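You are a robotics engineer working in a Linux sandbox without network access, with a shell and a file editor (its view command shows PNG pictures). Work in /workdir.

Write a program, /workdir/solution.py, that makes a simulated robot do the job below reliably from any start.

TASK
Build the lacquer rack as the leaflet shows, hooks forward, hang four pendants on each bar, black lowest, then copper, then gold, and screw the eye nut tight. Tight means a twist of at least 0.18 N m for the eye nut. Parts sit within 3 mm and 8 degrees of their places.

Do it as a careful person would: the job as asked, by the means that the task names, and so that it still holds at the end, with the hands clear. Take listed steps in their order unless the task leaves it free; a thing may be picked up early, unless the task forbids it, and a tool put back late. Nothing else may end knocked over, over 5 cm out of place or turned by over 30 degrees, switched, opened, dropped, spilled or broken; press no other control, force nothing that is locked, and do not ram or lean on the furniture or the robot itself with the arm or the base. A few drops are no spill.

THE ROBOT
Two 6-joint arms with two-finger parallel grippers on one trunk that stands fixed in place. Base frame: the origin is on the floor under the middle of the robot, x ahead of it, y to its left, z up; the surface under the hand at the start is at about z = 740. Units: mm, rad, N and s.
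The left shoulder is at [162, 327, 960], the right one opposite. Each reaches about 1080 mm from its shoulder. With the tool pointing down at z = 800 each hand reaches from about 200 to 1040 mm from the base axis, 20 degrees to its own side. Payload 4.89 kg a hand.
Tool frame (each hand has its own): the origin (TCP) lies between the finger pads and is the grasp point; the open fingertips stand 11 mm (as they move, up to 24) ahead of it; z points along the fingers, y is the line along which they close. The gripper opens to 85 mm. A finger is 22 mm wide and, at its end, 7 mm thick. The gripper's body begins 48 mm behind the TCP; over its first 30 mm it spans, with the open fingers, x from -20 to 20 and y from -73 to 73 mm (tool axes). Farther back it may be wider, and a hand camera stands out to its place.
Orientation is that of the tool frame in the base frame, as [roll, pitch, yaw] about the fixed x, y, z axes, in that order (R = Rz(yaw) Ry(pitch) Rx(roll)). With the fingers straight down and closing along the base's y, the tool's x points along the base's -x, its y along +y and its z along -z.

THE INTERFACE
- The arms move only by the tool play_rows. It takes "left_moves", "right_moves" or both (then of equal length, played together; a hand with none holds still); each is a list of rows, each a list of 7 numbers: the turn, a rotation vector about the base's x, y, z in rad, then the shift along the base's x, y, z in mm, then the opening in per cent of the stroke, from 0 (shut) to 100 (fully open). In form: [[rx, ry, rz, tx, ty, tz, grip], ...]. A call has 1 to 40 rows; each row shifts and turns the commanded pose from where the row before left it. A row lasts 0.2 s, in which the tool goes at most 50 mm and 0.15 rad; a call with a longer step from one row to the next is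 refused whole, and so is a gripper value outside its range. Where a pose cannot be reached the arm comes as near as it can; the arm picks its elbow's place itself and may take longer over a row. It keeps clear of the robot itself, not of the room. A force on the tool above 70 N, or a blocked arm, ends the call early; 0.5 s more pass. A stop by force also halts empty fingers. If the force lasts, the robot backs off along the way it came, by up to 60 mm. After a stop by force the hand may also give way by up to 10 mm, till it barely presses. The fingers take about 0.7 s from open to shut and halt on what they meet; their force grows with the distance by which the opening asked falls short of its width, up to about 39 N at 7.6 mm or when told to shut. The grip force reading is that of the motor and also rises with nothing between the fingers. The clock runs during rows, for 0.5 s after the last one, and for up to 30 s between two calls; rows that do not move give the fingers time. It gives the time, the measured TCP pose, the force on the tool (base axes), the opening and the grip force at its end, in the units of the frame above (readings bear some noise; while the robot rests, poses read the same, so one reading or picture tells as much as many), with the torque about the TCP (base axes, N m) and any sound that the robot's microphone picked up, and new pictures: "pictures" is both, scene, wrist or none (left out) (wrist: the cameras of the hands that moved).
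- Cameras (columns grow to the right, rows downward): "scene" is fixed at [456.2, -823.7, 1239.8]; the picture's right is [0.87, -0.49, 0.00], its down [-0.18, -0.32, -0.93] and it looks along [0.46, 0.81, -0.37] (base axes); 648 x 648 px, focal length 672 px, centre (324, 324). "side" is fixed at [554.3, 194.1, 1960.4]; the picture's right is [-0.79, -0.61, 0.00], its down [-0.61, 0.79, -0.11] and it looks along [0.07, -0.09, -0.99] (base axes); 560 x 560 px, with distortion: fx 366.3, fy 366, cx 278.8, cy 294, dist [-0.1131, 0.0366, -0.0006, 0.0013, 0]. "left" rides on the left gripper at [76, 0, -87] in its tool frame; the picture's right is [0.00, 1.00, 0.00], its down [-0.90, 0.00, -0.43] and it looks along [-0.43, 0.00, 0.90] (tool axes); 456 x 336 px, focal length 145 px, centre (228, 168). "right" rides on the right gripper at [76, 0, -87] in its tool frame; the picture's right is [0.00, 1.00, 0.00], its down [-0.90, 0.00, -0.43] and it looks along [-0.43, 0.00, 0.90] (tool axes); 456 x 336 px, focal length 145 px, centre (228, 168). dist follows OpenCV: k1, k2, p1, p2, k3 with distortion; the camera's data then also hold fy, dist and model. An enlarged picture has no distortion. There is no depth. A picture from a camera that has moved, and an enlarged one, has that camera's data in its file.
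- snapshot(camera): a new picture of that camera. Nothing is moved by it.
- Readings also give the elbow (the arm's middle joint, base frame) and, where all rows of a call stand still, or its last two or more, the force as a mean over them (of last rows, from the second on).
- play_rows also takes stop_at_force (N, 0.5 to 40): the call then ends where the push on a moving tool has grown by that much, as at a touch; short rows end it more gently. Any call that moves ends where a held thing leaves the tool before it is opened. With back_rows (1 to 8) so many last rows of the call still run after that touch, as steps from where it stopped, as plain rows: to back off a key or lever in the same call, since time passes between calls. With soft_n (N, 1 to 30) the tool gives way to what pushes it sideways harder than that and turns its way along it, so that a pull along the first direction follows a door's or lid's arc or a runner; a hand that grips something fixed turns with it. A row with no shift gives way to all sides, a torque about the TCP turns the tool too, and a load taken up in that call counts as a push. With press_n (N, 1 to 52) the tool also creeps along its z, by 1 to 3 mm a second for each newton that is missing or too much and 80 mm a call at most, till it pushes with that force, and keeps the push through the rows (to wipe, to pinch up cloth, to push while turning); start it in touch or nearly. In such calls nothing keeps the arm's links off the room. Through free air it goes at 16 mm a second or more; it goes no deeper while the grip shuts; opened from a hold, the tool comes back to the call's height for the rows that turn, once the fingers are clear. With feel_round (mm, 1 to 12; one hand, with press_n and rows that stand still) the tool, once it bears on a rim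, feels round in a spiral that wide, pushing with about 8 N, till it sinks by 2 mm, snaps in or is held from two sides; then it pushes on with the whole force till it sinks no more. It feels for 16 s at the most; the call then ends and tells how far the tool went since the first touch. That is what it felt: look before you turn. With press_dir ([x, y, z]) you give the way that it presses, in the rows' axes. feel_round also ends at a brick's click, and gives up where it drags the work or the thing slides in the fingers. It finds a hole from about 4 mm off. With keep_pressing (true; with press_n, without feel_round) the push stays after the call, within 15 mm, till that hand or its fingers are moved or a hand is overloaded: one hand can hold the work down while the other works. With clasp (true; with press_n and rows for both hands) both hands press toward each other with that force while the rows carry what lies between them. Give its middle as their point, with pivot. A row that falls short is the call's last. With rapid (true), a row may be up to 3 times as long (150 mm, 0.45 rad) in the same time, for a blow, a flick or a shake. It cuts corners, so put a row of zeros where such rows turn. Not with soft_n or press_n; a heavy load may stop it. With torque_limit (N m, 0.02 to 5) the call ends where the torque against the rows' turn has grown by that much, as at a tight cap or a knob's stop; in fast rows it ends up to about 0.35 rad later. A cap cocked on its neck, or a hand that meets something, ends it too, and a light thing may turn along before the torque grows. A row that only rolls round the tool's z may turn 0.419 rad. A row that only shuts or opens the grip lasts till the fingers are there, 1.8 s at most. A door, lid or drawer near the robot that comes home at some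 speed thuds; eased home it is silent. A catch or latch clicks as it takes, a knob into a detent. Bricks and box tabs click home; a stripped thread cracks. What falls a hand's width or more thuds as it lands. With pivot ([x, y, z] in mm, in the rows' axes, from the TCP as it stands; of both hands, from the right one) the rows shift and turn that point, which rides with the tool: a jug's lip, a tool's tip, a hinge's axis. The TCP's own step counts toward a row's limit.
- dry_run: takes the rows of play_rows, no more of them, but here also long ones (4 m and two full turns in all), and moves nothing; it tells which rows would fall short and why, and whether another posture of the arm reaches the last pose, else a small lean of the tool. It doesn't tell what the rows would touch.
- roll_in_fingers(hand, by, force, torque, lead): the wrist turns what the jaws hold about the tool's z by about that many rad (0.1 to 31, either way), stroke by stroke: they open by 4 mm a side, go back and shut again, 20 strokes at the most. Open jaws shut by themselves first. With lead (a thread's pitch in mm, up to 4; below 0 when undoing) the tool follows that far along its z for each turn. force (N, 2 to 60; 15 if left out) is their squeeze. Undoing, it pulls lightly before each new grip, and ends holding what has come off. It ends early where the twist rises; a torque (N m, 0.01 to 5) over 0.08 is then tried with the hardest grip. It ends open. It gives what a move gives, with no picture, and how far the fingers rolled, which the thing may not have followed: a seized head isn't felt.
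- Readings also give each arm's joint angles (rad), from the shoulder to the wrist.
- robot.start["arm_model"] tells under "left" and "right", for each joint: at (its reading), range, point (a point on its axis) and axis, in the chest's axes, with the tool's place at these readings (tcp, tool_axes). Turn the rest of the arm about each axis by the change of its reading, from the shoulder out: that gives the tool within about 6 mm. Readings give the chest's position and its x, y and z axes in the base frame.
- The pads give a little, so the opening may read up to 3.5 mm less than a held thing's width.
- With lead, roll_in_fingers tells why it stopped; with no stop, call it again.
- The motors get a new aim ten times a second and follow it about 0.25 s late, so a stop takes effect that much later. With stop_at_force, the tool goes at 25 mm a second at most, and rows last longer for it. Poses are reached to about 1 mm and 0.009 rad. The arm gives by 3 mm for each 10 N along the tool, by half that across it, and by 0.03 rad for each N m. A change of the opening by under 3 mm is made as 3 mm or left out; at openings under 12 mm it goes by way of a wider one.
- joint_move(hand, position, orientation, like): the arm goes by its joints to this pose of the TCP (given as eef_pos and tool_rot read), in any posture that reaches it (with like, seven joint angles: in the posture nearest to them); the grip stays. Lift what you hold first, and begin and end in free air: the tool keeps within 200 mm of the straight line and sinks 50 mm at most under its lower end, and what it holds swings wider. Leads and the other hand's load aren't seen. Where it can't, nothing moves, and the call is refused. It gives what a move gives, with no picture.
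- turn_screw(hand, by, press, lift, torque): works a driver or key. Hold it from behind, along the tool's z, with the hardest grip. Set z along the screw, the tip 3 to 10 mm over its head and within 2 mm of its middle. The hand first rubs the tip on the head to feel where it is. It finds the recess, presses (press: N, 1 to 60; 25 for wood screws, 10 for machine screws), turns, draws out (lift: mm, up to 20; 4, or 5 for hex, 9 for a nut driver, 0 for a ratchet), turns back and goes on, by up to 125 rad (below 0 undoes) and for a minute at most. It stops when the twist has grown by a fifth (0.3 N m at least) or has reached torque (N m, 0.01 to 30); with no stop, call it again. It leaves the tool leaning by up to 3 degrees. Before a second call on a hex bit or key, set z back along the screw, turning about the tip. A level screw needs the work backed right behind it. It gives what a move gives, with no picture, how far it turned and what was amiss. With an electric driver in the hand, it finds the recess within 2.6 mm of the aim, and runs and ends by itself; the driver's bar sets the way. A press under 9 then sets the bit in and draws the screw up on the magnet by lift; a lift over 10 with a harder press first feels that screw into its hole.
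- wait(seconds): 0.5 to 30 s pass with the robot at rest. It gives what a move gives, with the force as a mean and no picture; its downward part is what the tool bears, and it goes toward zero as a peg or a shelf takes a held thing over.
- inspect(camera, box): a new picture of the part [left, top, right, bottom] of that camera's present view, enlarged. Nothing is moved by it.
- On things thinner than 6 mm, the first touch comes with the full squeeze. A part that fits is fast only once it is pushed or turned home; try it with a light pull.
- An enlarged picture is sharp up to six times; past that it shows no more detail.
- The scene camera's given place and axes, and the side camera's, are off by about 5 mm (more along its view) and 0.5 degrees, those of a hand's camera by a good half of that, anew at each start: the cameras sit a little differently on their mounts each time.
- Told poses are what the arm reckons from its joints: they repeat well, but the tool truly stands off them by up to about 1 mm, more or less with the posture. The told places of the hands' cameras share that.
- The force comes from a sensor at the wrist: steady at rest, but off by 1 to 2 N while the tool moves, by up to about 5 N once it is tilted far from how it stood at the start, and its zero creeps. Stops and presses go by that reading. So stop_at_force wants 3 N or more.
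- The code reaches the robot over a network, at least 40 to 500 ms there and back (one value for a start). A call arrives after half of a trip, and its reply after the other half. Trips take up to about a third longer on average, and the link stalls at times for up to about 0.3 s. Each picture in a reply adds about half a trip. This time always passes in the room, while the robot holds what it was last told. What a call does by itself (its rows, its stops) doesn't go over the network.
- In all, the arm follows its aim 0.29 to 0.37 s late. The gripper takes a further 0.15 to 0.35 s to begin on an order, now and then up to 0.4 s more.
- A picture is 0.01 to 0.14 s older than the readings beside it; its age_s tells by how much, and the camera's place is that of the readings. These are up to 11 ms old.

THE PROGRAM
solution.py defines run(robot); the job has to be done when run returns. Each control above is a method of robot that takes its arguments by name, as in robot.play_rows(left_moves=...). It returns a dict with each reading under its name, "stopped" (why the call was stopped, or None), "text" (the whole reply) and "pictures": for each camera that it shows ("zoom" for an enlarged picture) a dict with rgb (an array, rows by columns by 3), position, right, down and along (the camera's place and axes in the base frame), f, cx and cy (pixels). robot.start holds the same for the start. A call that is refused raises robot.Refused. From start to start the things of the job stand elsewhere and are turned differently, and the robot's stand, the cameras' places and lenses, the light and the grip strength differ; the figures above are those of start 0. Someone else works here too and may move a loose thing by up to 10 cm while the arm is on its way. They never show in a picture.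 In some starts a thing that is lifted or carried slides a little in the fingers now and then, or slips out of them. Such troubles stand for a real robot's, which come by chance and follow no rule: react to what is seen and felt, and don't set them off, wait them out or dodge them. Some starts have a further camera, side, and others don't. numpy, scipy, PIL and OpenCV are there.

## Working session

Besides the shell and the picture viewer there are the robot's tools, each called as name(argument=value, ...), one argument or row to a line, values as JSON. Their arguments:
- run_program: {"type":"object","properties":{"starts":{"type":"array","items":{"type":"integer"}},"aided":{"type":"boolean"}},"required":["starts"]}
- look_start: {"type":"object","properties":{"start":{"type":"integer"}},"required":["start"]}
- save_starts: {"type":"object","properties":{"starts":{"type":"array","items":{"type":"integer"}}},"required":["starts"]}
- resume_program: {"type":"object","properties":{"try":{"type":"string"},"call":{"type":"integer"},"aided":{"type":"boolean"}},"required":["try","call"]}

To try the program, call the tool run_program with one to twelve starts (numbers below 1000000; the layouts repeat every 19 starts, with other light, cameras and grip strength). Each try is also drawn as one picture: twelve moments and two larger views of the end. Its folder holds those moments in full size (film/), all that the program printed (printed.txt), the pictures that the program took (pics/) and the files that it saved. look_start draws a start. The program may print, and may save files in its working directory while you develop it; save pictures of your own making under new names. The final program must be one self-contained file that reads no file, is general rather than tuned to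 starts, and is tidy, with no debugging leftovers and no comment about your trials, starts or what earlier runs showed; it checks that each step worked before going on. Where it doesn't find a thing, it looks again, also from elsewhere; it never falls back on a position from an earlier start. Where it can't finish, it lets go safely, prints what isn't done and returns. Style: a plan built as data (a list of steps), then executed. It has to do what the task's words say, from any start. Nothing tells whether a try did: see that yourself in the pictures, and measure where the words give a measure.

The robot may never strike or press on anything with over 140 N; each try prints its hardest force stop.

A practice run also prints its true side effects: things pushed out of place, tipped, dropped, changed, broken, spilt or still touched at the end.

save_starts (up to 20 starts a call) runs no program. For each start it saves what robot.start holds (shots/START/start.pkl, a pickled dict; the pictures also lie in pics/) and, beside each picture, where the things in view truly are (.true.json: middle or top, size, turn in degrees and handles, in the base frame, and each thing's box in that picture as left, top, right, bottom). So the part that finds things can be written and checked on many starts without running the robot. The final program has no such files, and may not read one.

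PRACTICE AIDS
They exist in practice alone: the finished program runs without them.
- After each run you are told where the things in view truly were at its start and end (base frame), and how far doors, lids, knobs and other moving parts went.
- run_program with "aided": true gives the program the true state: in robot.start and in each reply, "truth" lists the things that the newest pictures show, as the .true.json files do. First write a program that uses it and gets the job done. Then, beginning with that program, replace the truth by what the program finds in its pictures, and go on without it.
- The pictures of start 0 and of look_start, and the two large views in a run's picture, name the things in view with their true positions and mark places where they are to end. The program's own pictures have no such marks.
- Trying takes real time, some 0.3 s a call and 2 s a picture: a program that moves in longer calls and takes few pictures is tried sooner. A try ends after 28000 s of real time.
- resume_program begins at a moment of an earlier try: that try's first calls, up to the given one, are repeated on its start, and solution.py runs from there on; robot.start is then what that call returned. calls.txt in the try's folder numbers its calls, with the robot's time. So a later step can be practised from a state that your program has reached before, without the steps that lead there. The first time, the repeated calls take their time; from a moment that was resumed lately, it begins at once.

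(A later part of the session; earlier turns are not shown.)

```bash
cd /workdir; mkdir -p dev/v; cat > dev/montage.py <<'E'
import sys, numpy as np
from PIL import Image, ImageDraw
def montage(files, out, cols=3, size=None, labels=None):
    ims=[Image.open(f).convert('RGB') if isinstance(f,str) else Image.fromarray(f) for f in files]
    if size: ims=[i.resize((size,int(i.height*size/i.width)),Image.LANCZOS) for i in ims]
    w=max(i.width for i in ims); h=max(i.height for i in ims)
    rows=(len(ims)+cols-1)//cols
    M=Image.new('RGB',(w*cols,h*rows))
    for k,i in enumerate(ims):
        M.paste(i,((k%cols)*w,(k//cols)*h))
        l=labels[k] if labels else (files[k][-32:] if isinstance(files[k],str) else str(k))
        ImageDraw.Draw(M).text(((k%cols)*w+3,(k//cols)*h+3),l,fill=(255,255,0))
    M.save(out)
if __name__=='__main__':
    montage(sys.argv[4:],sys.argv[1],int(sys.argv[2]),int(sys.argv[3]) or None)
E
python3 dev/montage.py dev/v/m1.png 3 0 shots/{0,1,2,3,4,5}/pics/000_scene.png
python3 dev/montage.py dev/v/m2.png 3 0 shots/{6,7,8,9,10,11}/pics/000_scene.png
python3 dev/montage.py dev/v/m3.png 4 500 shots/{12,13,14,15,16,17,18}/pics/000_scene.png
python3 - <<'E'
import json,glob,pickle,numpy as np
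for s in range(19):
    st=pickle.load(open(f'shots/{s}/start.pkl','rb'))
    T={}
    for f in glob.glob(f'shots/{s}/pics/*.true.json'):
        for t in json.load(open(f))['things']:
            T[(t['name'],tuple(t['centre']))]=t
    print('== start',s,list(st['pictures']),'L',st['left_eef_pos'],'R',st['right_eef_pos'],'chest',st['chest position'],'scene',st['pictures']['scene']['position'], st['pictures']['scene']['f'], st['pictures']['left']['f'],st['pictures']['left']['rgb'].shape)
    for k,t in sorted(T.items()):
        if 'pendant' in t['name']: continue
        print('   ',t['name'],t['centre'],t['size'],t['yaw'],t['tilt'],[ (a,b) for a,b in t.items() if a not in('name','centre','size','yaw','tilt','box')])
    print('   ',[(t['name'][:2],[int(x) for x in t['centre']],int(t['yaw'])) for k,t in sorted(T.items(),key=lambda kv:(kv[0][1][1]>0,kv[0][1][0])) if 'pendant' in t['name']])
E
```

```text
== start 0 ['scene', 'right', 'left', 'side'] L [402.1, 596.6, 1025.0] R [503.2, -246.8, 1074.3] chest [-0.2, 0.1, 959.9] scene [ 456.2 -823.7 1239.8] 672.2 145.2 (336, 456, 3)
    hook bar [634.0, 40.0, 748.0] [245.0, 45.0, 16.0] -61.0 0 [('foot_top_z', [740.0, 756.0])]
    hook bar [962.0, -11.0, 748.0] [245.0, 45.0, 16.0] -90.0 0 [('foot_top_z', [740.0, 756.0])]
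    hook bar [1024.0, -20.0, 748.0] [245.0, 45.0, 16.0] -90.0 0 [('foot_top_z', [740.0, 756.0])]
    rack foot [852.0, -2.0, 859.0] [160.0, 110.0, 238.0] -95.0 0 [('foot_top_z', [740.0, 978.0])]
    spacer sleeve [645.0, -109.0, 767.0] [26.0, 26.0, 54.0] -8.0 0 [('foot_top_z', [740.0, 794.0])]
    spacer sleeve [750.0, 42.0, 767.0] [26.0, 26.0, 54.0] -110.0 0 [('foot_top_z', [740.0, 794.0])]
    spacer sleeve [928.0, 324.0, 767.0] [26.0, 26.0, 54.0] -149.0 0 [('foot_top_z', [740.0, 794.0])]
    [('co', [755, -225, 770], -90), ('bl', [791, -225, 770], -90), ('co', [863, -225, 770], -90), ('bl', [899, -225, 770], -90), ('bl', [755, 185, 770], -90), ('go', [791, 185, 770], -90), ('co', [827, 185, 770], -90), ('bl', [863, 185, 770], -90), ('co', [935, 185, 770], -90)]
== start 1 ['scene', 'right', 'left', 'side'] L [553.7, 85.6, 1080.4] R [601.6, -428.6, 1075.1] chest [0.2, -0.1, 960.0] scene [ 303.6 -857.1 1071.9] 615.4 145.2 (336, 456, 3)
    hook bar [633.0, -156.0, 748.0] [245.0, 45.0, 16.0] -99.0 0 [('foot_top_z', [740.0, 756.0])]
    hook bar [903.0, -150.0, 748.0] [245.0, 45.0, 16.0] -89.0 0 [('foot_top_z', [740.0, 756.0])]
    hook bar [974.0, -120.0, 748.0] [245.0, 45.0, 16.0] -90.0 0 [('foot_top_z', [740.0, 756.0])]
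    rack foot [802.0, -78.0, 859.0] [160.0, 110.0, 238.0] -87.0 0 [('foot_top_z', [740.0, 978.0])]
    spacer sleeve [664.0, 66.0, 767.0] [26.0, 26.0, 54.0] 180.0 0 [('foot_top_z', [740.0, 794.0])]
    spacer sleeve [685.0, 169.0, 767.0] [26.0, 26.0, 54.0] 82.0 0 [('foot_top_z', [740.0, 794.0])]
    spacer sleeve [1002.0, -386.0, 767.0] [26.0, 26.0, 54.0] -94.0 0 [('foot_top_z', [740.0, 794.0])]
    [('co', [705, -325, 770], -90), ('bl', [741, -325, 770], -90), ('co', [813, -325, 770], -90), ('bl', [849, -325, 770], -90), ('bl', [705, 85, 770], -90), ('go', [741, 85, 770], -90), ('co', [777, 85, 770], -90), ('bl', [813, 85, 770], -90), ('co', [885, 85, 770], -90)]
== start 2 ['scene', 'right', 'left', 'side'] L [557.2, 61.1, 1035.5] R [610.6, -461.3, 1047.6] chest [-0.1, -0.0, 960.0] scene [  64.5 -718.7 1195.7] 744.2 145.2 (336, 456, 3)
    hook bar [523.0, 64.0, 748.0] [245.0, 45.0, 16.0] -78.0 0 [('foot_top_z', [740.0, 756.0])]
    hook bar [812.0, -136.0, 748.0] [245.0, 45.0, 16.0] -89.0 0 [('foot_top_z', [740.0, 756.0])]
    hook bar [874.0, -120.0, 748.0] [245.0, 45.0, 16.0] -90.0 0 [('foot_top_z', [740.0, 756.0])]
    rack foot [683.0, -139.0, 859.0] [160.0, 110.0, 238.0] -60.0 0 [('foot_top_z', [740.0, 978.0])]
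    spacer sleeve [529.0, -199.0, 767.0] [26.0, 26.0, 54.0] -45.0 0 [('foot_top_z', [740.0, 794.0])]
    spacer sleeve [726.0, -5.0, 767.0] [26.0, 26.0, 54.0] -18.0 0 [('foot_top_z', [740.0, 794.0])]
    spacer sleeve [896.0, 228.0, 767.0] [26.0, 26.0, 54.0] -107.0 0 [('foot_top_z', [740.0, 794.0])]
    [('co', [605, -325, 770], -90), ('bl', [641, -325, 770], -90), ('co', [713, -325, 770], -90), ('bl', [749, -325, 770], -90), ('bl', [605, 85, 770], -90), ('go', [641, 85, 770], -90), ('co', [677, 85, 770], -90), ('bl', [713, 85, 770], -90), ('co', [785, 85, 770], -90)]
== start 3 ['scene', 'right', 'left', 'side'] L [553.2, 92.7, 1046.6] R [642.8, -390.2, 996.3] chest [-0.0, -0.0, 959.9] scene [ 190.2  461.  1224.5] 688.4 145.2 (336, 456, 3)
    hook bar [594.0, -20.0, 748.0] [245.0, 45.0, 16.0] 100.0 0 [('foot_top_z', [740.0, 756.0])]
    hook bar [900.0, -150.0, 748.0] [245.0, 45.0, 16.0] -93.0 0 [('foot_top_z', [740.0, 756.0])]
    hook bar [974.0, -120.0, 748.0] [245.0, 45.0, 16.0] -90.0 0 [('foot_top_z', [740.0, 756.0])]
    rack foot [766.0, -77.0, 859.0] [160.0, 110.0, 238.0] 74.0 0 [('foot_top_z', [740.0, 978.0])]
    spacer sleeve [825.0, -198.0, 767.0] [26.0, 26.0, 54.0] 90.0 0 [('foot_top_z', [740.0, 794.0])]
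    spacer sleeve [853.0, 163.0, 767.0] [26.0, 26.0, 54.0] 177.0 0 [('foot_top_z', [740.0, 794.0])]
    spacer sleeve [948.0, 92.0, 767.0] [26.0, 26.0, 54.0] 44.0 0 [('foot_top_z', [740.0, 794.0])]
    [('co', [705, -325, 770], -90), ('bl', [741, -325, 770], -90), ('co', [813, -325, 770], -90), ('bl', [849, -325, 770], -90), ('bl', [705, 85, 770], -90), ('go', [741, 85, 770], -90), ('co', [777, 85, 770], -90), ('bl', [813, 85, 770], -90), ('co', [885, 85, 770], -90)]
== start 4 ['scene', 'right', 'left', 'side'] L [529.7, 183.5, 1038.0] R [507.8, -236.6, 1097.0] chest [0.2, 0.0, 960.2] scene [ 606.1  878.6 1096.1] 787.5 145.2 (336, 456, 3)
    hook bar [587.0, 8.0, 748.0] [245.0, 45.0, 16.0] -137.0 0 [('foot_top_z', [740.0, 756.0])]
    hook bar [891.0, 46.0, 748.0] [245.0, 45.0, 16.0] 94.0 0 [('foot_top_z', [740.0, 756.0])]
    hook bar [967.0, 43.0, 748.0] [245.0, 45.0, 16.0] -89.0 0 [('foot_top_z', [740.0, 756.0])]
    rack foot [784.0, 26.0, 859.0] [160.0, 110.0, 238.0] -95.0 0 [('foot_top_z', [740.0, 978.0])]
    spacer sleeve [677.0, 313.0, 767.0] [26.0, 26.0, 54.0] -154.0 0 [('foot_top_z', [740.0, 794.0])]
    spacer sleeve [800.0, 311.0, 767.0] [26.0, 26.0, 54.0] 162.0 0 [('foot_top_z', [740.0, 794.0])]
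    spacer sleeve [838.0, -233.0, 767.0] [26.0, 26.0, 54.0] -2.0 0 [('foot_top_z', [740.0, 794.0])]
    [('co', [705, -175, 770], -90), ('bl', [741, -175, 770], -90), ('co', [813, -175, 770], -90), ('bl', [849, -175, 770], -90), ('bl', [705, 235, 770], -90), ('go', [741, 235, 770], -90), ('co', [777, 235, 770], -90), ('bl', [813, 235, 770], -90), ('co', [885, 235, 770], -90)]
== start 5 ['scene', 'right', 'left', 'side'] L [639.8, 324.8, 1035.8] R [580.3, -261.1, 1092.4] chest [-0.1, -0.0, 960.0] scene [ 214.1  701.6 1100. ] 684.4 145.2 (336, 456, 3)
    hook bar [563.0, 74.0, 748.0] [245.0, 45.0, 16.0] -54.0 0 [('foot_top_z', [740.0, 756.0])]
    hook bar [861.0, 30.0, 748.0] [245.0, 45.0, 16.0] -90.0 0 [('foot_top_z', [740.0, 756.0])]
    hook bar [924.0, 30.0, 748.0] [245.0, 45.0, 16.0] -90.0 0 [('foot_top_z', [740.0, 756.0])]
    rack foot [755.0, 30.0, 859.0] [160.0, 110.0, 238.0] -90.0 0 [('foot_top_z', [740.0, 978.0])]
    spacer sleeve [699.0, -103.0, 767.0] [26.0, 26.0, 54.0] 139.0 0 [('foot_top_z', [740.0, 794.0])]
    spacer sleeve [760.0, 154.0, 767.0] [26.0, 26.0, 54.0] -113.0 0 [('foot_top_z', [740.0, 794.0])]
    spacer sleeve [794.0, 331.0, 767.0] [26.0, 26.0, 54.0] -136.0 0 [('foot_top_z', [740.0, 794.0])]
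    [('co', [655, -175, 770], -90), ('bl', [691, -175, 770], -90), ('co', [763, -175, 770], -90), ('bl', [799, -175, 770], -90), ('bl', [655, 235, 770], -90), ('go', [691, 235, 770], -90), ('co', [727, 235, 770], -90), ('bl', [763, 235, 770], -90), ('co', [835, 235, 770], -90)]
== start 6 ['scene', 'right', 'left', 'side'] L [716.4, 347.8, 1020.2] R [546.1, -126.3, 1083.7] chest [0.1, -0.1, 959.9] scene [ 396.   857.4 1275.4] 786.7 145.2 (336, 456, 3)
    hook bar [621.0, 96.0, 748.0] [245.0, 45.0, 16.0] -100.0 0 [('foot_top_z', [740.0, 756.0])]
    hook bar [911.0, 76.0, 748.0] [245.0, 45.0, 16.0] -88.0 0 [('foot_top_z', [740.0, 756.0])]
    hook bar [974.0, 80.0, 748.0] [245.0, 45.0, 16.0] -90.0 0 [('foot_top_z', [740.0, 756.0])]
    rack foot [786.0, 146.0, 859.0] [160.0, 110.0, 238.0] 66.0 0 [('foot_top_z', [740.0, 978.0])]
    spacer sleeve [661.0, 347.0, 767.0] [26.0, 26.0, 54.0] 22.0 0 [('foot_top_z', [740.0, 794.0])]
    spacer sleeve [828.0, 429.0, 767.0] [26.0, 26.0, 54.0] -118.0 0 [('foot_top_z', [740.0, 794.0])]
    spacer sleeve [1020.0, -185.0, 767.0] [26.0, 26.0, 54.0] 138.0 0 [('foot_top_z', [740.0, 794.0])]
    [('co', [705, -125, 770], -90), ('bl', [741, -125, 770], -90), ('co', [813, -125, 770], -90), ('bl', [849, -125, 770], -90), ('bl', [705, 285, 770], -90), ('go', [741, 285, 770], -90), ('co', [777, 285, 770], -90), ('bl', [813, 285, 770], -90), ('co', [885, 285, 770], -90)]
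== start 7 ['scene', 'right', 'left', 'side'] L [546.8, 123.8, 1054.5] R [644.3, -384.5, 996.4] chest [-0.0, -0.2, 960.1] scene [ 462.6  661.7 1057.8] 701.5 145.2 (336, 456, 3)
    hook bar [491.0, -136.0, 748.0] [245.0, 45.0, 16.0] 91.0 0 [('foot_top_z', [740.0, 756.0])]
    hook bar [761.0, -70.0, 748.0] [245.0, 45.0, 16.0] -90.0 0 [('foot_top_z', [740.0, 756.0])]
    hook bar [824.0, -70.0, 748.0] [245.0, 45.0, 16.0] -90.0 0 [('foot_top_z', [740.0, 756.0])]
    rack foot [660.0, -83.0, 859.0] [160.0, 110.0, 238.0] -89.0 0 [('foot_top_z', [740.0, 978.0])]
    spacer sleeve [563.0, 48.0, 767.0] [26.0, 26.0, 54.0] -118.0 0 [('foot_top_z', [740.0, 794.0])]
    spacer sleeve [649.0, 63.0, 767.0] [26.0, 26.0, 54.0] 55.0 0 [('foot_top_z', [740.0, 794.0])]
    spacer sleeve [673.0, -211.0, 767.0] [26.0, 26.0, 54.0] -41.0 0 [('foot_top_z', [740.0, 794.0])]
    [('co', [555, -275, 770], -90), ('bl', [591, -275, 770], -90), ('co', [663, -275, 770], -90), ('bl', [699, -275, 770], -90), ('bl', [555, 135, 770], -90), ('go', [591, 135, 770], -90), ('co', [627, 135, 770], -90), ('bl', [663, 135, 770], -90), ('co', [735, 135, 770], -90)]
== start 8 ['scene', 'right', 'left', 'side'] L [548.5, 117.3, 1064.1] R [544.8, -319.6, 1012.8] chest [0.2, 0.2, 959.9] scene [  82.8 -635.9 1122.2] 720.1 145.2 (336, 456, 3)
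    hook bar [417.0, 0.0, 748.0] [245.0, 45.0, 16.0] -87.0 0 [('foot_top_z', [740.0, 756.0])]
    hook bar [709.0, 311.0, 748.0] [245.0, 45.0, 16.0] -163.0 0 [('foot_top_z', [740.0, 756.0])]
    hook bar [783.0, -4.0, 748.0] [245.0, 45.0, 16.0] -93.0 0 [('foot_top_z', [740.0, 756.0])]
    rack foot [622.0, -49.0, 859.0] [160.0, 110.0, 238.0] -73.0 0 [('foot_top_z', [740.0, 978.0])]
    spacer sleeve [676.0, 90.0, 767.0] [26.0, 26.0, 54.0] -113.0 0 [('foot_top_z', [740.0, 794.0])]
    spacer sleeve [808.0, -268.0, 767.0] [26.0, 26.0, 54.0] -150.0 0 [('foot_top_z', [740.0, 794.0])]
    spacer sleeve [819.0, 199.0, 767.0] [26.0, 26.0, 54.0] -90.0 0 [('foot_top_z', [740.0, 794.0])]
    [('co', [555, -225, 770], -90), ('bl', [591, -225, 770], -90), ('co', [663, -225, 770], -90), ('bl', [699, -225, 770], -90), ('bl', [555, 185, 770], -90), ('go', [591, 185, 770], -90), ('co', [627, 185, 770], -90), ('bl', [663, 185, 770], -90), ('co', [735, 185, 770], -90)]
== start 9 ['scene', 'right', 'left', 'side'] L [538.5, 155.9, 1071.4] R [540.0, -280.5, 1078.4] chest [-0.0, -0.1, 960.1] scene [ 217.  -731.3 1142.1] 671.5 145.2 (336, 456, 3)
    hook bar [508.0, -57.0, 748.0] [245.0, 45.0, 16.0] -104.0 0 [('foot_top_z', [740.0, 756.0])]
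    hook bar [861.0, -70.0, 748.0] [245.0, 45.0, 16.0] -90.0 0 [('foot_top_z', [740.0, 756.0])]
    hook bar [924.0, -70.0, 748.0] [245.0, 45.0, 16.0] -90.0 0 [('foot_top_z', [740.0, 756.0])]
    rack foot [724.0, -50.0, 859.0] [160.0, 110.0, 238.0] 161.0 0 [('foot_top_z', [740.0, 978.0])]
    spacer sleeve [624.0, 209.0, 767.0] [26.0, 26.0, 54.0] 173.0 0 [('foot_top_z', [740.0, 794.0])]
    spacer sleeve [843.0, 206.0, 767.0] [26.0, 26.0, 54.0] 28.0 0 [('foot_top_z', [740.0, 794.0])]
    spacer sleeve [952.0, -326.0, 767.0] [26.0, 26.0, 54.0] 153.0 0 [('foot_top_z', [740.0, 794.0])]
    [('co', [655, -275, 770], -90), ('bl', [691, -275, 770], -90), ('co', [763, -275, 770], -90), ('bl', [799, -275, 770], -90), ('bl', [655, 135, 770], -90), ('go', [691, 135, 770], -90), ('co', [727, 135, 770], -90), ('bl', [763, 135, 770], -90), ('co', [835, 135, 770], -90)]
== start 10 ['scene', 'right', 'left', 'side'] L [555.3, 75.8, 1080.1] R [648.8, -475.7, 1069.6] chest [0.0, 0.1, 960.1] scene [ 346.  -798.6 1228.5] 754.9 145.2 (336, 456, 3)
    hook bar [560.0, -125.0, 748.0] [245.0, 45.0, 16.0] -52.0 0 [('foot_top_z', [740.0, 756.0])]
    hook bar [911.0, -120.0, 748.0] [245.0, 45.0, 16.0] -90.0 0 [('foot_top_z', [740.0, 756.0])]
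    hook bar [974.0, -120.0, 748.0] [245.0, 45.0, 16.0] -90.0 0 [('foot_top_z', [740.0, 756.0])]
    rack foot [805.0, -120.0, 859.0] [160.0, 110.0, 238.0] -90.0 0 [('foot_top_z', [740.0, 978.0])]
    spacer sleeve [703.0, 3.0, 767.0] [26.0, 26.0, 54.0] -19.0 0 [('foot_top_z', [740.0, 794.0])]
    spacer sleeve [713.0, 174.0, 767.0] [26.0, 26.0, 54.0] -174.0 0 [('foot_top_z', [740.0, 794.0])]
    spacer sleeve [828.0, -234.0, 767.0] [26.0, 26.0, 54.0] -164.0 0 [('foot_top_z', [740.0, 794.0])]
    [('co', [705, -325, 770], -90), ('bl', [741, -325, 770], -90), ('co', [813, -325, 770], -90), ('bl', [849, -325, 770], -90), ('bl', [705, 85, 770], -90), ('go', [741, 85, 770], -90), ('co', [777, 85, 770], -90), ('bl', [813, 85, 770], -90), ('co', [885, 85, 770], -90)]
== start 11 ['scene', 'right', 'left', 'side'] L [622.1, 151.3, 1008.7] R [660.5, -377.0, 1022.6] chest [-0.1, 0.3, 960.1] scene [ 576.6 -863.2 1150.6] 624.5 145.2 (336, 456, 3)
    hook bar [569.0, -95.0, 748.0] [245.0, 45.0, 16.0] -119.0 0 [('foot_top_z', [740.0, 756.0])]
    hook bar [880.0, -24.0, 748.0] [245.0, 45.0, 16.0] -101.0 0 [('foot_top_z', [740.0, 756.0])]
    hook bar [970.0, -2.0, 748.0] [245.0, 45.0, 16.0] -91.0 0 [('foot_top_z', [740.0, 756.0])]
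    rack foot [753.0, -57.0, 859.0] [160.0, 110.0, 238.0] -86.0 0 [('foot_top_z', [740.0, 978.0])]
    spacer sleeve [887.0, 248.0, 767.0] [26.0, 26.0, 54.0] 104.0 0 [('foot_top_z', [740.0, 794.0])]
    spacer sleeve [942.0, -282.0, 767.0] [26.0, 26.0, 54.0] 11.0 0 [('foot_top_z', [740.0, 794.0])]
    spacer sleeve [989.0, 272.0, 767.0] [26.0, 26.0, 54.0] 148.0 0 [('foot_top_z', [740.0, 794.0])]
    [('co', [705, -225, 770], -90), ('bl', [741, -225, 770], -90), ('co', [813, -225, 770], -90), ('bl', [849, -225, 770], -90), ('bl', [705, 185, 770], -90), ('go', [741, 185, 770], -90), ('co', [777, 185, 770], -90), ('bl', [813, 185, 770], -90), ('co', [885, 185, 770], -90)]
== start 12 ['scene', 'right', 'left', 'side'] L [615.9, 208.7, 1016.9] R [656.0, -346.2, 1096.0] chest [0.1, 0.1, 960.3] scene [  320.9 -1124.7  1276.5] 890.2 145.2 (336, 456, 3)
    hook bar [551.0, 4.0, 748.0] [245.0, 45.0, 16.0] 84.0 0 [('foot_top_z', [740.0, 756.0])]
    hook bar [849.0, 3.0, 748.0] [245.0, 45.0, 16.0] -86.0 0 [('foot_top_z', [740.0, 756.0])]
    hook bar [922.0, 31.0, 748.0] [245.0, 45.0, 16.0] -90.0 0 [('foot_top_z', [740.0, 756.0])]
    rack foot [724.0, 61.0, 859.0] [160.0, 110.0, 238.0] 75.0 0 [('foot_top_z', [740.0, 978.0])]
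    spacer sleeve [713.0, -234.0, 767.0] [26.0, 26.0, 54.0] -177.0 0 [('foot_top_z', [740.0, 794.0])]
    spacer sleeve [911.0, 206.0, 767.0] [26.0, 26.0, 54.0] 69.0 0 [('foot_top_z', [740.0, 794.0])]
    spacer sleeve [978.0, 286.0, 767.0] [26.0, 26.0, 54.0] 135.0 0 [('foot_top_z', [740.0, 794.0])]
    [('co', [655, -175, 770], -90), ('bl', [691, -175, 770], -90), ('co', [763, -175, 770], -90), ('bl', [799, -175, 770], -90), ('bl', [655, 235, 770], -90), ('go', [691, 235, 770], -90), ('co', [727, 235, 770], -90), ('bl', [763, 235, 770], -90), ('co', [835, 235, 770], -90)]
== start 13 ['scene', 'right', 'left', 'side'] L [646.0, 196.9, 1054.8] R [664.9, -455.0, 1099.1] chest [-0.0, -0.1, 960.0] scene [ 412.5 -816.  1241.2] 776.0 145.2 (336, 456, 3)
    hook bar [560.0, -189.0, 748.0] [245.0, 45.0, 16.0] -61.0 0 [('foot_top_z', [740.0, 756.0])]
    hook bar [884.0, -140.0, 748.0] [245.0, 45.0, 16.0] -95.0 0 [('foot_top_z', [740.0, 756.0])]
    hook bar [965.0, -136.0, 748.0] [245.0, 45.0, 16.0] -89.0 0 [('foot_top_z', [740.0, 756.0])]
    rack foot [774.0, -104.0, 859.0] [160.0, 110.0, 238.0] -87.0 0 [('foot_top_z', [740.0, 978.0])]
    spacer sleeve [612.0, 48.0, 767.0] [26.0, 26.0, 54.0] -153.0 0 [('foot_top_z', [740.0, 794.0])]
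    spacer sleeve [733.0, 185.0, 767.0] [26.0, 26.0, 54.0] -139.0 0 [('foot_top_z', [740.0, 794.0])]
    spacer sleeve [810.0, -243.0, 767.0] [26.0, 26.0, 54.0] -20.0 0 [('foot_top_z', [740.0, 794.0])]
    [('co', [705, -325, 770], -90), ('bl', [741, -325, 770], -90), ('co', [813, -325, 770], -90), ('bl', [849, -325, 770], -90), ('bl', [705, 85, 770], -90), ('go', [741, 85, 770], -90), ('co', [777, 85, 770], -90), ('bl', [813, 85, 770], -90), ('co', [885, 85, 770], -90)]
== start 14 ['scene', 'right', 'left', 'side'] L [626.4, 195.5, 1018.9] R [668.1, -336.7, 1017.0] chest [-0.1, -0.1, 959.9] scene [  388.  -1116.   1188.9] 890.2 145.2 (336, 456, 3)
    hook bar [701.0, 13.0, 748.0] [245.0, 45.0, 16.0] -98.0 0 [('foot_top_z', [740.0, 756.0])]
    hook bar [954.0, -35.0, 748.0] [245.0, 45.0, 16.0] -89.0 0 [('foot_top_z', [740.0, 756.0])]
    hook bar [1024.0, -20.0, 748.0] [245.0, 45.0, 16.0] -90.0 0 [('foot_top_z', [740.0, 756.0])]
    rack foot [835.0, 36.0, 859.0] [160.0, 110.0, 238.0] -74.0 0 [('foot_top_z', [740.0, 978.0])]
    spacer sleeve [794.0, -130.0, 767.0] [26.0, 26.0, 54.0] 76.0 0 [('foot_top_z', [740.0, 794.0])]
    spacer sleeve [848.0, 253.0, 767.0] [26.0, 26.0, 54.0] -75.0 0 [('foot_top_z', [740.0, 794.0])]
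    spacer sleeve [947.0, 365.0, 767.0] [26.0, 26.0, 54.0] -69.0 0 [('foot_top_z', [740.0, 794.0])]
    [('co', [755, -225, 770], -90), ('bl', [791, -225, 770], -90), ('co', [863, -225, 770], -90), ('bl', [899, -225, 770], -90), ('bl', [755, 185, 770], -90), ('go', [791, 185, 770], -90), ('co', [827, 185, 770], -90), ('bl', [863, 185, 770], -90), ('co', [935, 185, 770], -90)]
== start 15 ['scene', 'right', 'left', 'side'] L [628.2, 116.6, 1017.9] R [490.9, -342.5, 1010.0] chest [-0.1, 0.1, 959.9] scene [ 248.8 -795.7 1105.3] 675.4 145.2 (336, 456, 3)
    hook bar [526.0, -107.0, 748.0] [245.0, 45.0, 16.0] -129.0 0 [('foot_top_z', [740.0, 756.0])]
    hook bar [828.0, -34.0, 748.0] [245.0, 45.0, 16.0] -89.0 0 [('foot_top_z', [740.0, 756.0])]
    hook bar [891.0, -16.0, 748.0] [245.0, 45.0, 16.0] -90.0 0 [('foot_top_z', [740.0, 756.0])]
    rack foot [721.0, -82.0, 859.0] [160.0, 110.0, 238.0] -92.0 0 [('foot_top_z', [740.0, 978.0])]
    spacer sleeve [733.0, 36.0, 767.0] [26.0, 26.0, 54.0] -18.0 0 [('foot_top_z', [740.0, 794.0])]
    spacer sleeve [813.0, 221.0, 767.0] [26.0, 26.0, 54.0] 101.0 0 [('foot_top_z', [740.0, 794.0])]
    spacer sleeve [915.0, -223.0, 767.0] [26.0, 26.0, 54.0] 175.0 0 [('foot_top_z', [740.0, 794.0])]
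    [('co', [655, -275, 770], -90), ('bl', [691, -275, 770], -90), ('co', [763, -275, 770], -90), ('bl', [799, -275, 770], -90), ('bl', [655, 135, 770], -90), ('go', [691, 135, 770], -90), ('co', [727, 135, 770], -90), ('bl', [763, 135, 770], -90), ('co', [835, 135, 770], -90)]
== start 16 ['scene', 'right', 'left', 'side'] L [643.7, 226.0, 992.8] R [668.8, -379.7, 1029.0] chest [-0.1, 0.1, 960.0] scene [ 156.6 -671.2 1150.7] 719.5 145.2 (336, 456, 3)
    hook bar [497.0, -55.0, 748.0] [245.0, 45.0, 16.0] 149.0 0 [('foot_top_z', [740.0, 756.0])]
    hook bar [811.0, -20.0, 748.0] [245.0, 45.0, 16.0] -90.0 0 [('foot_top_z', [740.0, 756.0])]
    hook bar [874.0, -20.0, 748.0] [245.0, 45.0, 16.0] -90.0 0 [('foot_top_z', [740.0, 756.0])]
    rack foot [708.0, -14.0, 859.0] [160.0, 110.0, 238.0] -95.0 0 [('foot_top_z', [740.0, 978.0])]
    spacer sleeve [612.0, 93.0, 767.0] [26.0, 26.0, 54.0] 48.0 0 [('foot_top_z', [740.0, 794.0])]
    spacer sleeve [694.0, -164.0, 767.0] [26.0, 26.0, 54.0] -28.0 0 [('foot_top_z', [740.0, 794.0])]
    spacer sleeve [739.0, 303.0, 767.0] [26.0, 26.0, 54.0] 142.0 0 [('foot_top_z', [740.0, 794.0])]
    [('co', [605, -225, 770], -90), ('bl', [641, -225, 770], -90), ('co', [713, -225, 770], -90), ('bl', [749, -225, 770], -90), ('bl', [605, 185, 770], -90), ('go', [641, 185, 770], -90), ('co', [677, 185, 770], -90), ('bl', [713, 185, 770], -90), ('co', [785, 185, 770], -90)]
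== start 17 ['scene', 'right', 'left', 'side'] L [536.4, 283.1, 1033.2] R [617.9, -186.8, 1000.7] chest [0.0, 0.1, 960.0] scene [ 212.   673.1 1215.8] 704.9 145.2 (336, 456, 3)
    hook bar [613.0, 110.0, 748.0] [245.0, 45.0, 16.0] -102.0 0 [('foot_top_z', [740.0, 756.0])]
    hook bar [897.0, 108.0, 748.0] [245.0, 45.0, 16.0] -91.0 0 [('foot_top_z', [740.0, 756.0])]
    hook bar [974.0, 80.0, 748.0] [245.0, 45.0, 16.0] -90.0 0 [('foot_top_z', [740.0, 756.0])]
    rack foot [782.0, 71.0, 859.0] [160.0, 110.0, 238.0] -86.0 0 [('foot_top_z', [740.0, 978.0])]
    spacer sleeve [655.0, 378.0, 767.0] [26.0, 26.0, 54.0] 94.0 0 [('foot_top_z', [740.0, 794.0])]
    spacer sleeve [824.0, 214.0, 767.0] [26.0, 26.0, 54.0] 116.0 0 [('foot_top_z', [740.0, 794.0])]
    spacer sleeve [963.0, -151.0, 767.0] [26.0, 26.0, 54.0] -120.0 0 [('foot_top_z', [740.0, 794.0])]
    [('co', [705, -125, 770], -90), ('bl', [741, -125, 770], -90), ('co', [813, -125, 770], -90), ('bl', [849, -125, 770], -90), ('bl', [705, 285, 770], -90), ('go', [741, 285, 770], -90), ('co', [777, 285, 770], -90), ('bl', [813, 285, 770], -90), ('co', [885, 285, 770], -90)]
== start 18 ['scene', 'right', 'left', 'side'] L [659.2, 328.9, 1028.8] R [513.9, -223.7, 1072.4] chest [-0.1, -0.0, 959.9] scene [ 210.3 -582.2 1066.4] 678.9 145.2 (336, 456, 3)
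    hook bar [536.0, 45.0, 748.0] [245.0, 45.0, 16.0] -105.0 0 [('foot_top_z', [740.0, 756.0])]
    hook bar [728.0, 349.0, 748.0] [245.0, 45.0, 16.0] -12.0 0 [('foot_top_z', [740.0, 756.0])]
    hook bar [924.0, 30.0, 748.0] [245.0, 45.0, 16.0] -90.0 0 [('foot_top_z', [740.0, 756.0])]
    rack foot [733.0, 76.0, 859.0] [160.0, 110.0, 238.0] -84.0 0 [('foot_top_z', [740.0, 978.0])]
    spacer sleeve [787.0, -82.0, 767.0] [26.0, 26.0, 54.0] 132.0 0 [('foot_top_z', [740.0, 794.0])]
    spacer sleeve [857.0, -43.0, 767.0] [26.0, 26.0, 54.0] -143.0 0 [('foot_top_z', [740.0, 794.0])]
    spacer sleeve [935.0, 361.0, 767.0] [26.0, 26.0, 54.0] 13.0 0 [('foot_top_z', [740.0, 794.0])]
    [('co', [655, -175, 770], -90), ('bl', [691, -175, 770], -90), ('co', [763, -175, 770], -90), ('bl', [799, -175, 770], -90), ('bl', [655, 235, 770], -90), ('go', [691, 235, 770], -90), ('co', [727, 235, 770], -90), ('bl', [763, 235, 770], -90), ('co', [835, 235, 770], -90)]
```

View /workdir/dev/v/m1.png

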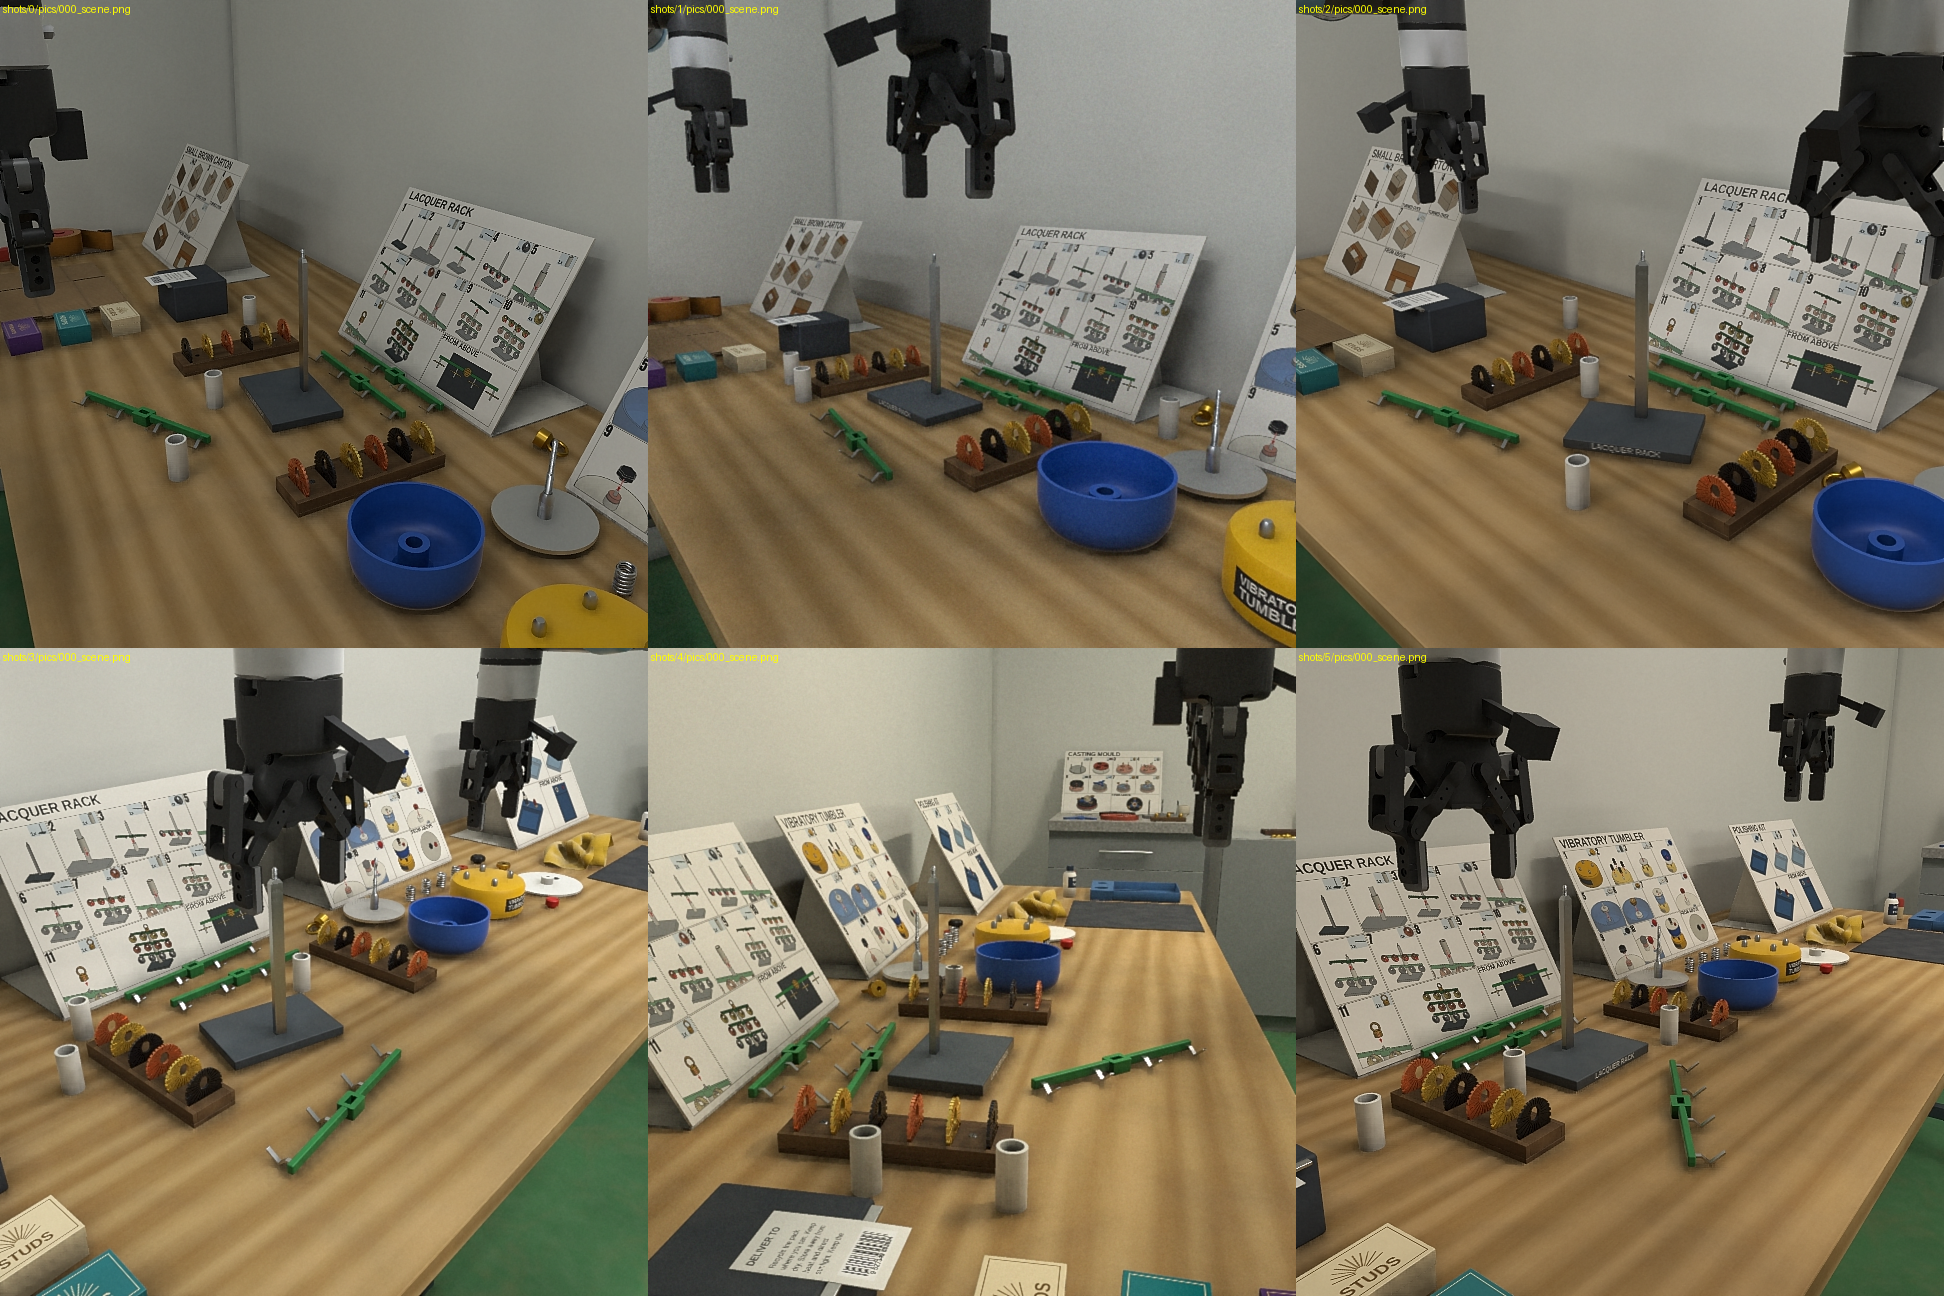

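View /workdir/dev/v/m2.png

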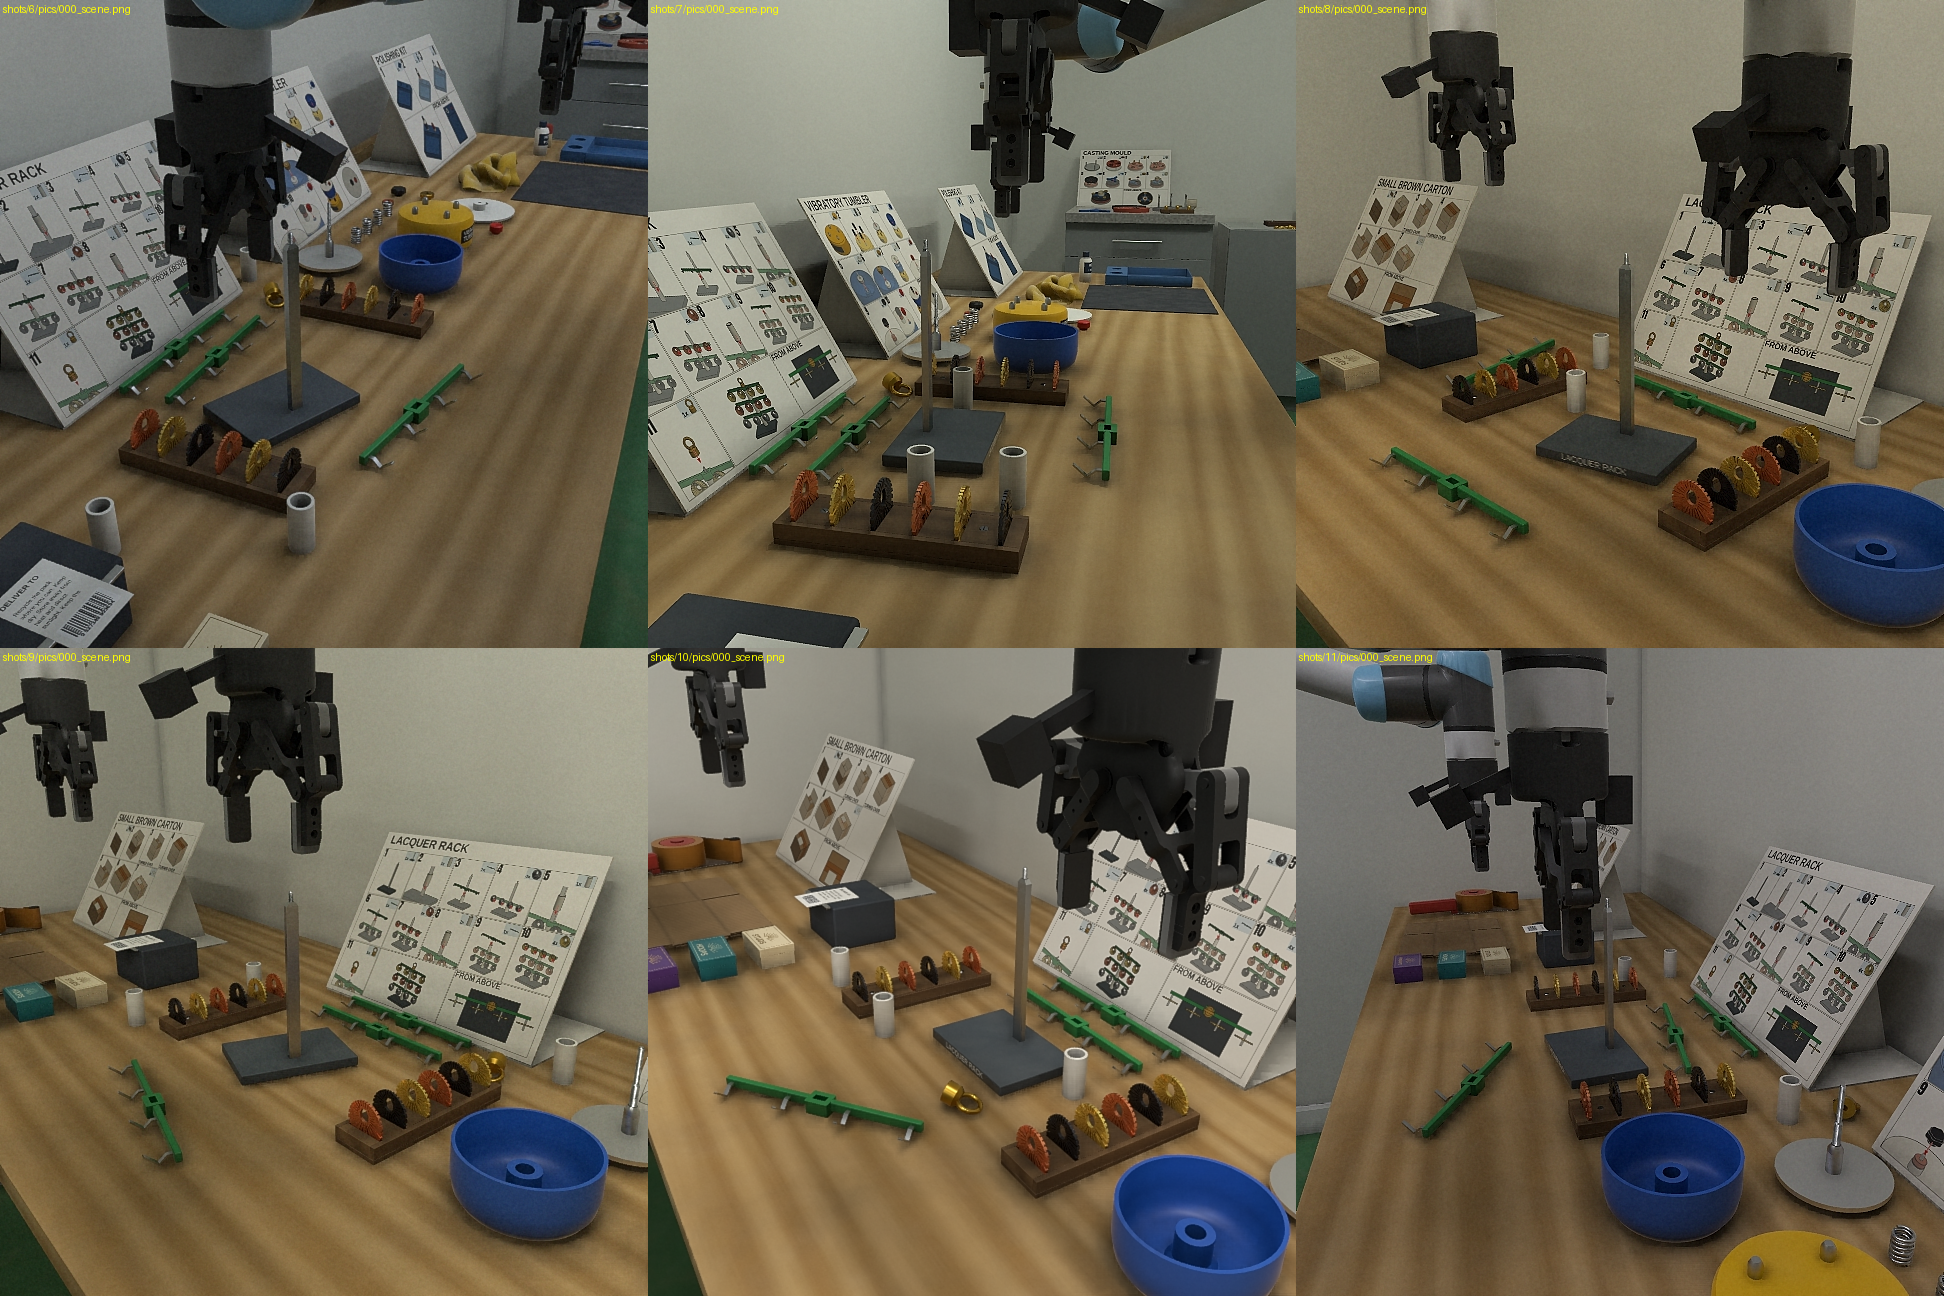

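View /workdir/dev/v/m3.png

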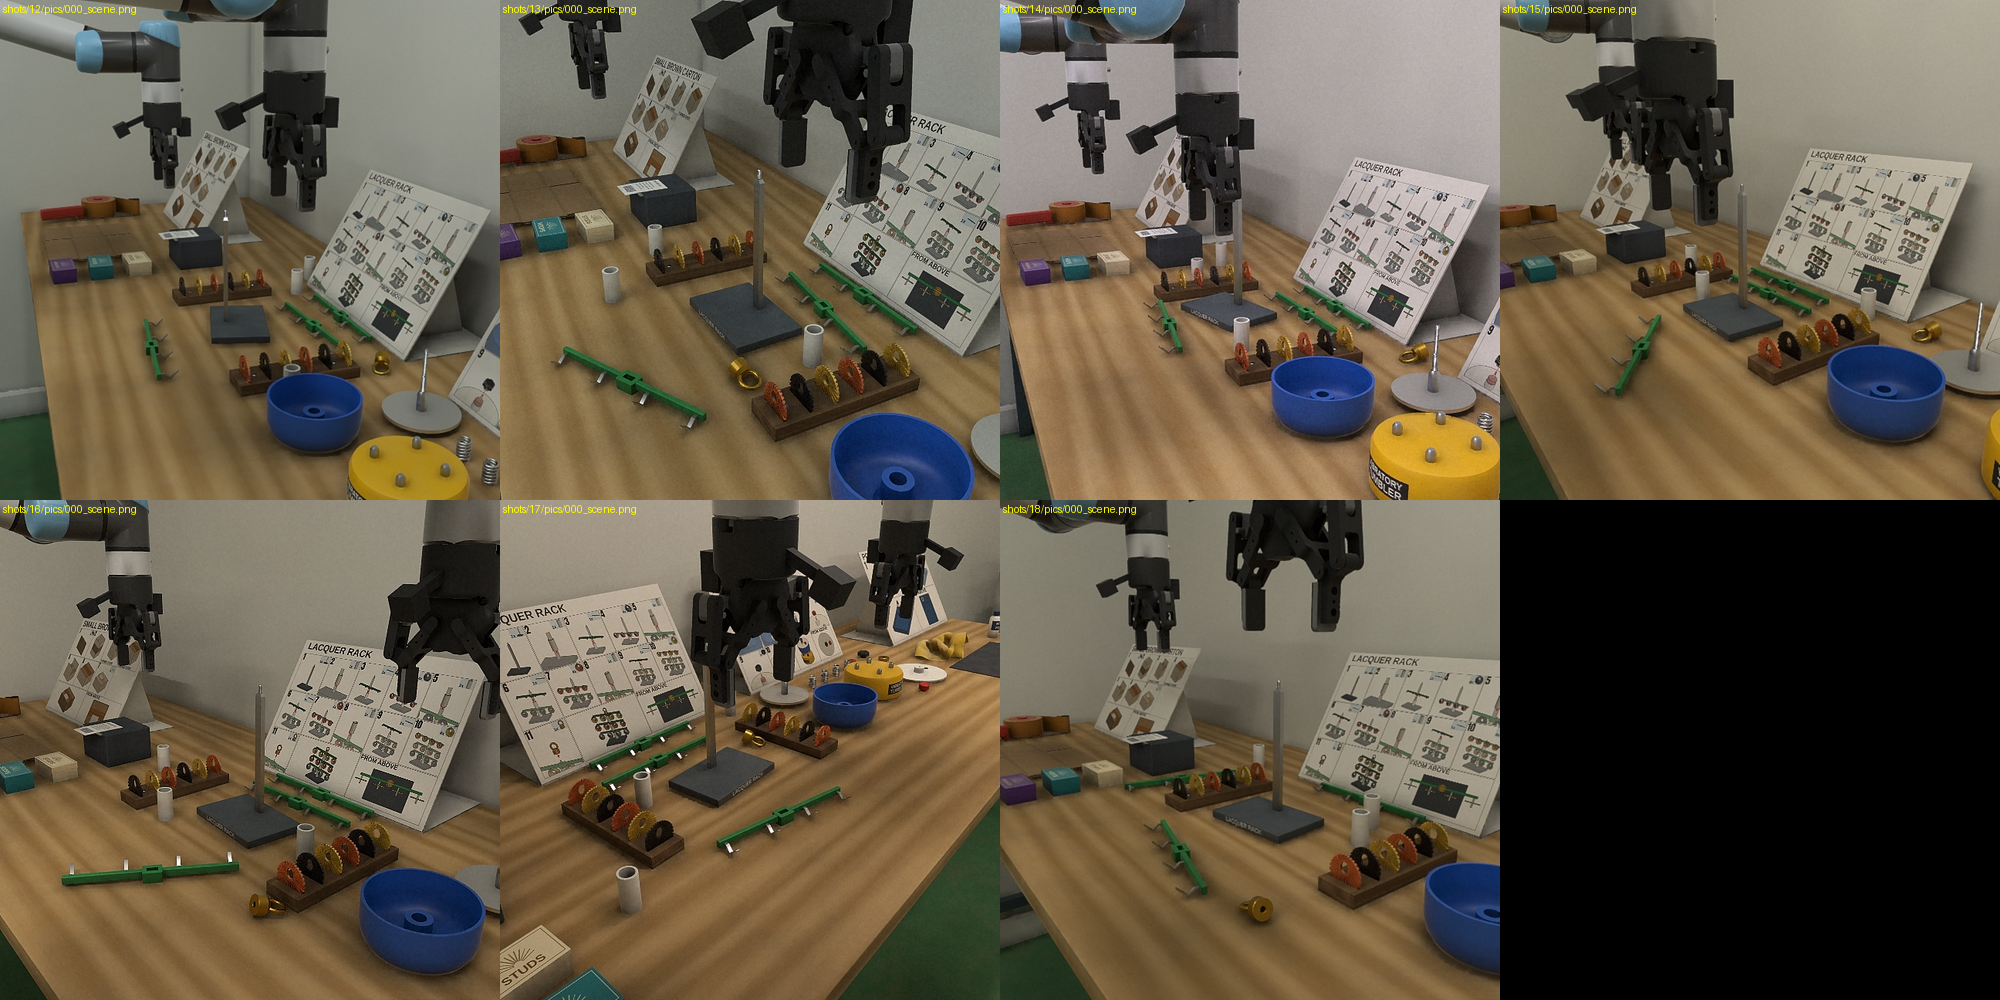

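```bash
cd /workdir; cat > solution.py <<'E'
import numpy as np
def run(robot):
    print([ (t['name'],t['centre']) for t in robot.start.get('truth',{}).get('things',[])] if isinstance(robot.start.get('truth'),dict) else robot.start.get('truth'))
    boxes=[[330,180,620,470],[340,190,450,300],[420,195,530,305],[505,205,615,315],[325,265,435,375],[420,290,530,400],[430,320,550,440],[210,230,400,450],[270,235,320,285],[110,400,230,520],[325,400,515,520],[460,390,520,450]]
    for b in boxes:
        r=robot.inspect(camera='scene',box=b)
        p=r['pictures']['zoom']
        print({k:(v.shape if k=='rgb' else v) for k,v in p.items()}, r.get('time'))
    print(r['text'])
    print(r.keys())
    for t in r.get('truth',[]): print(t)
E
```

```text
(no output)
```

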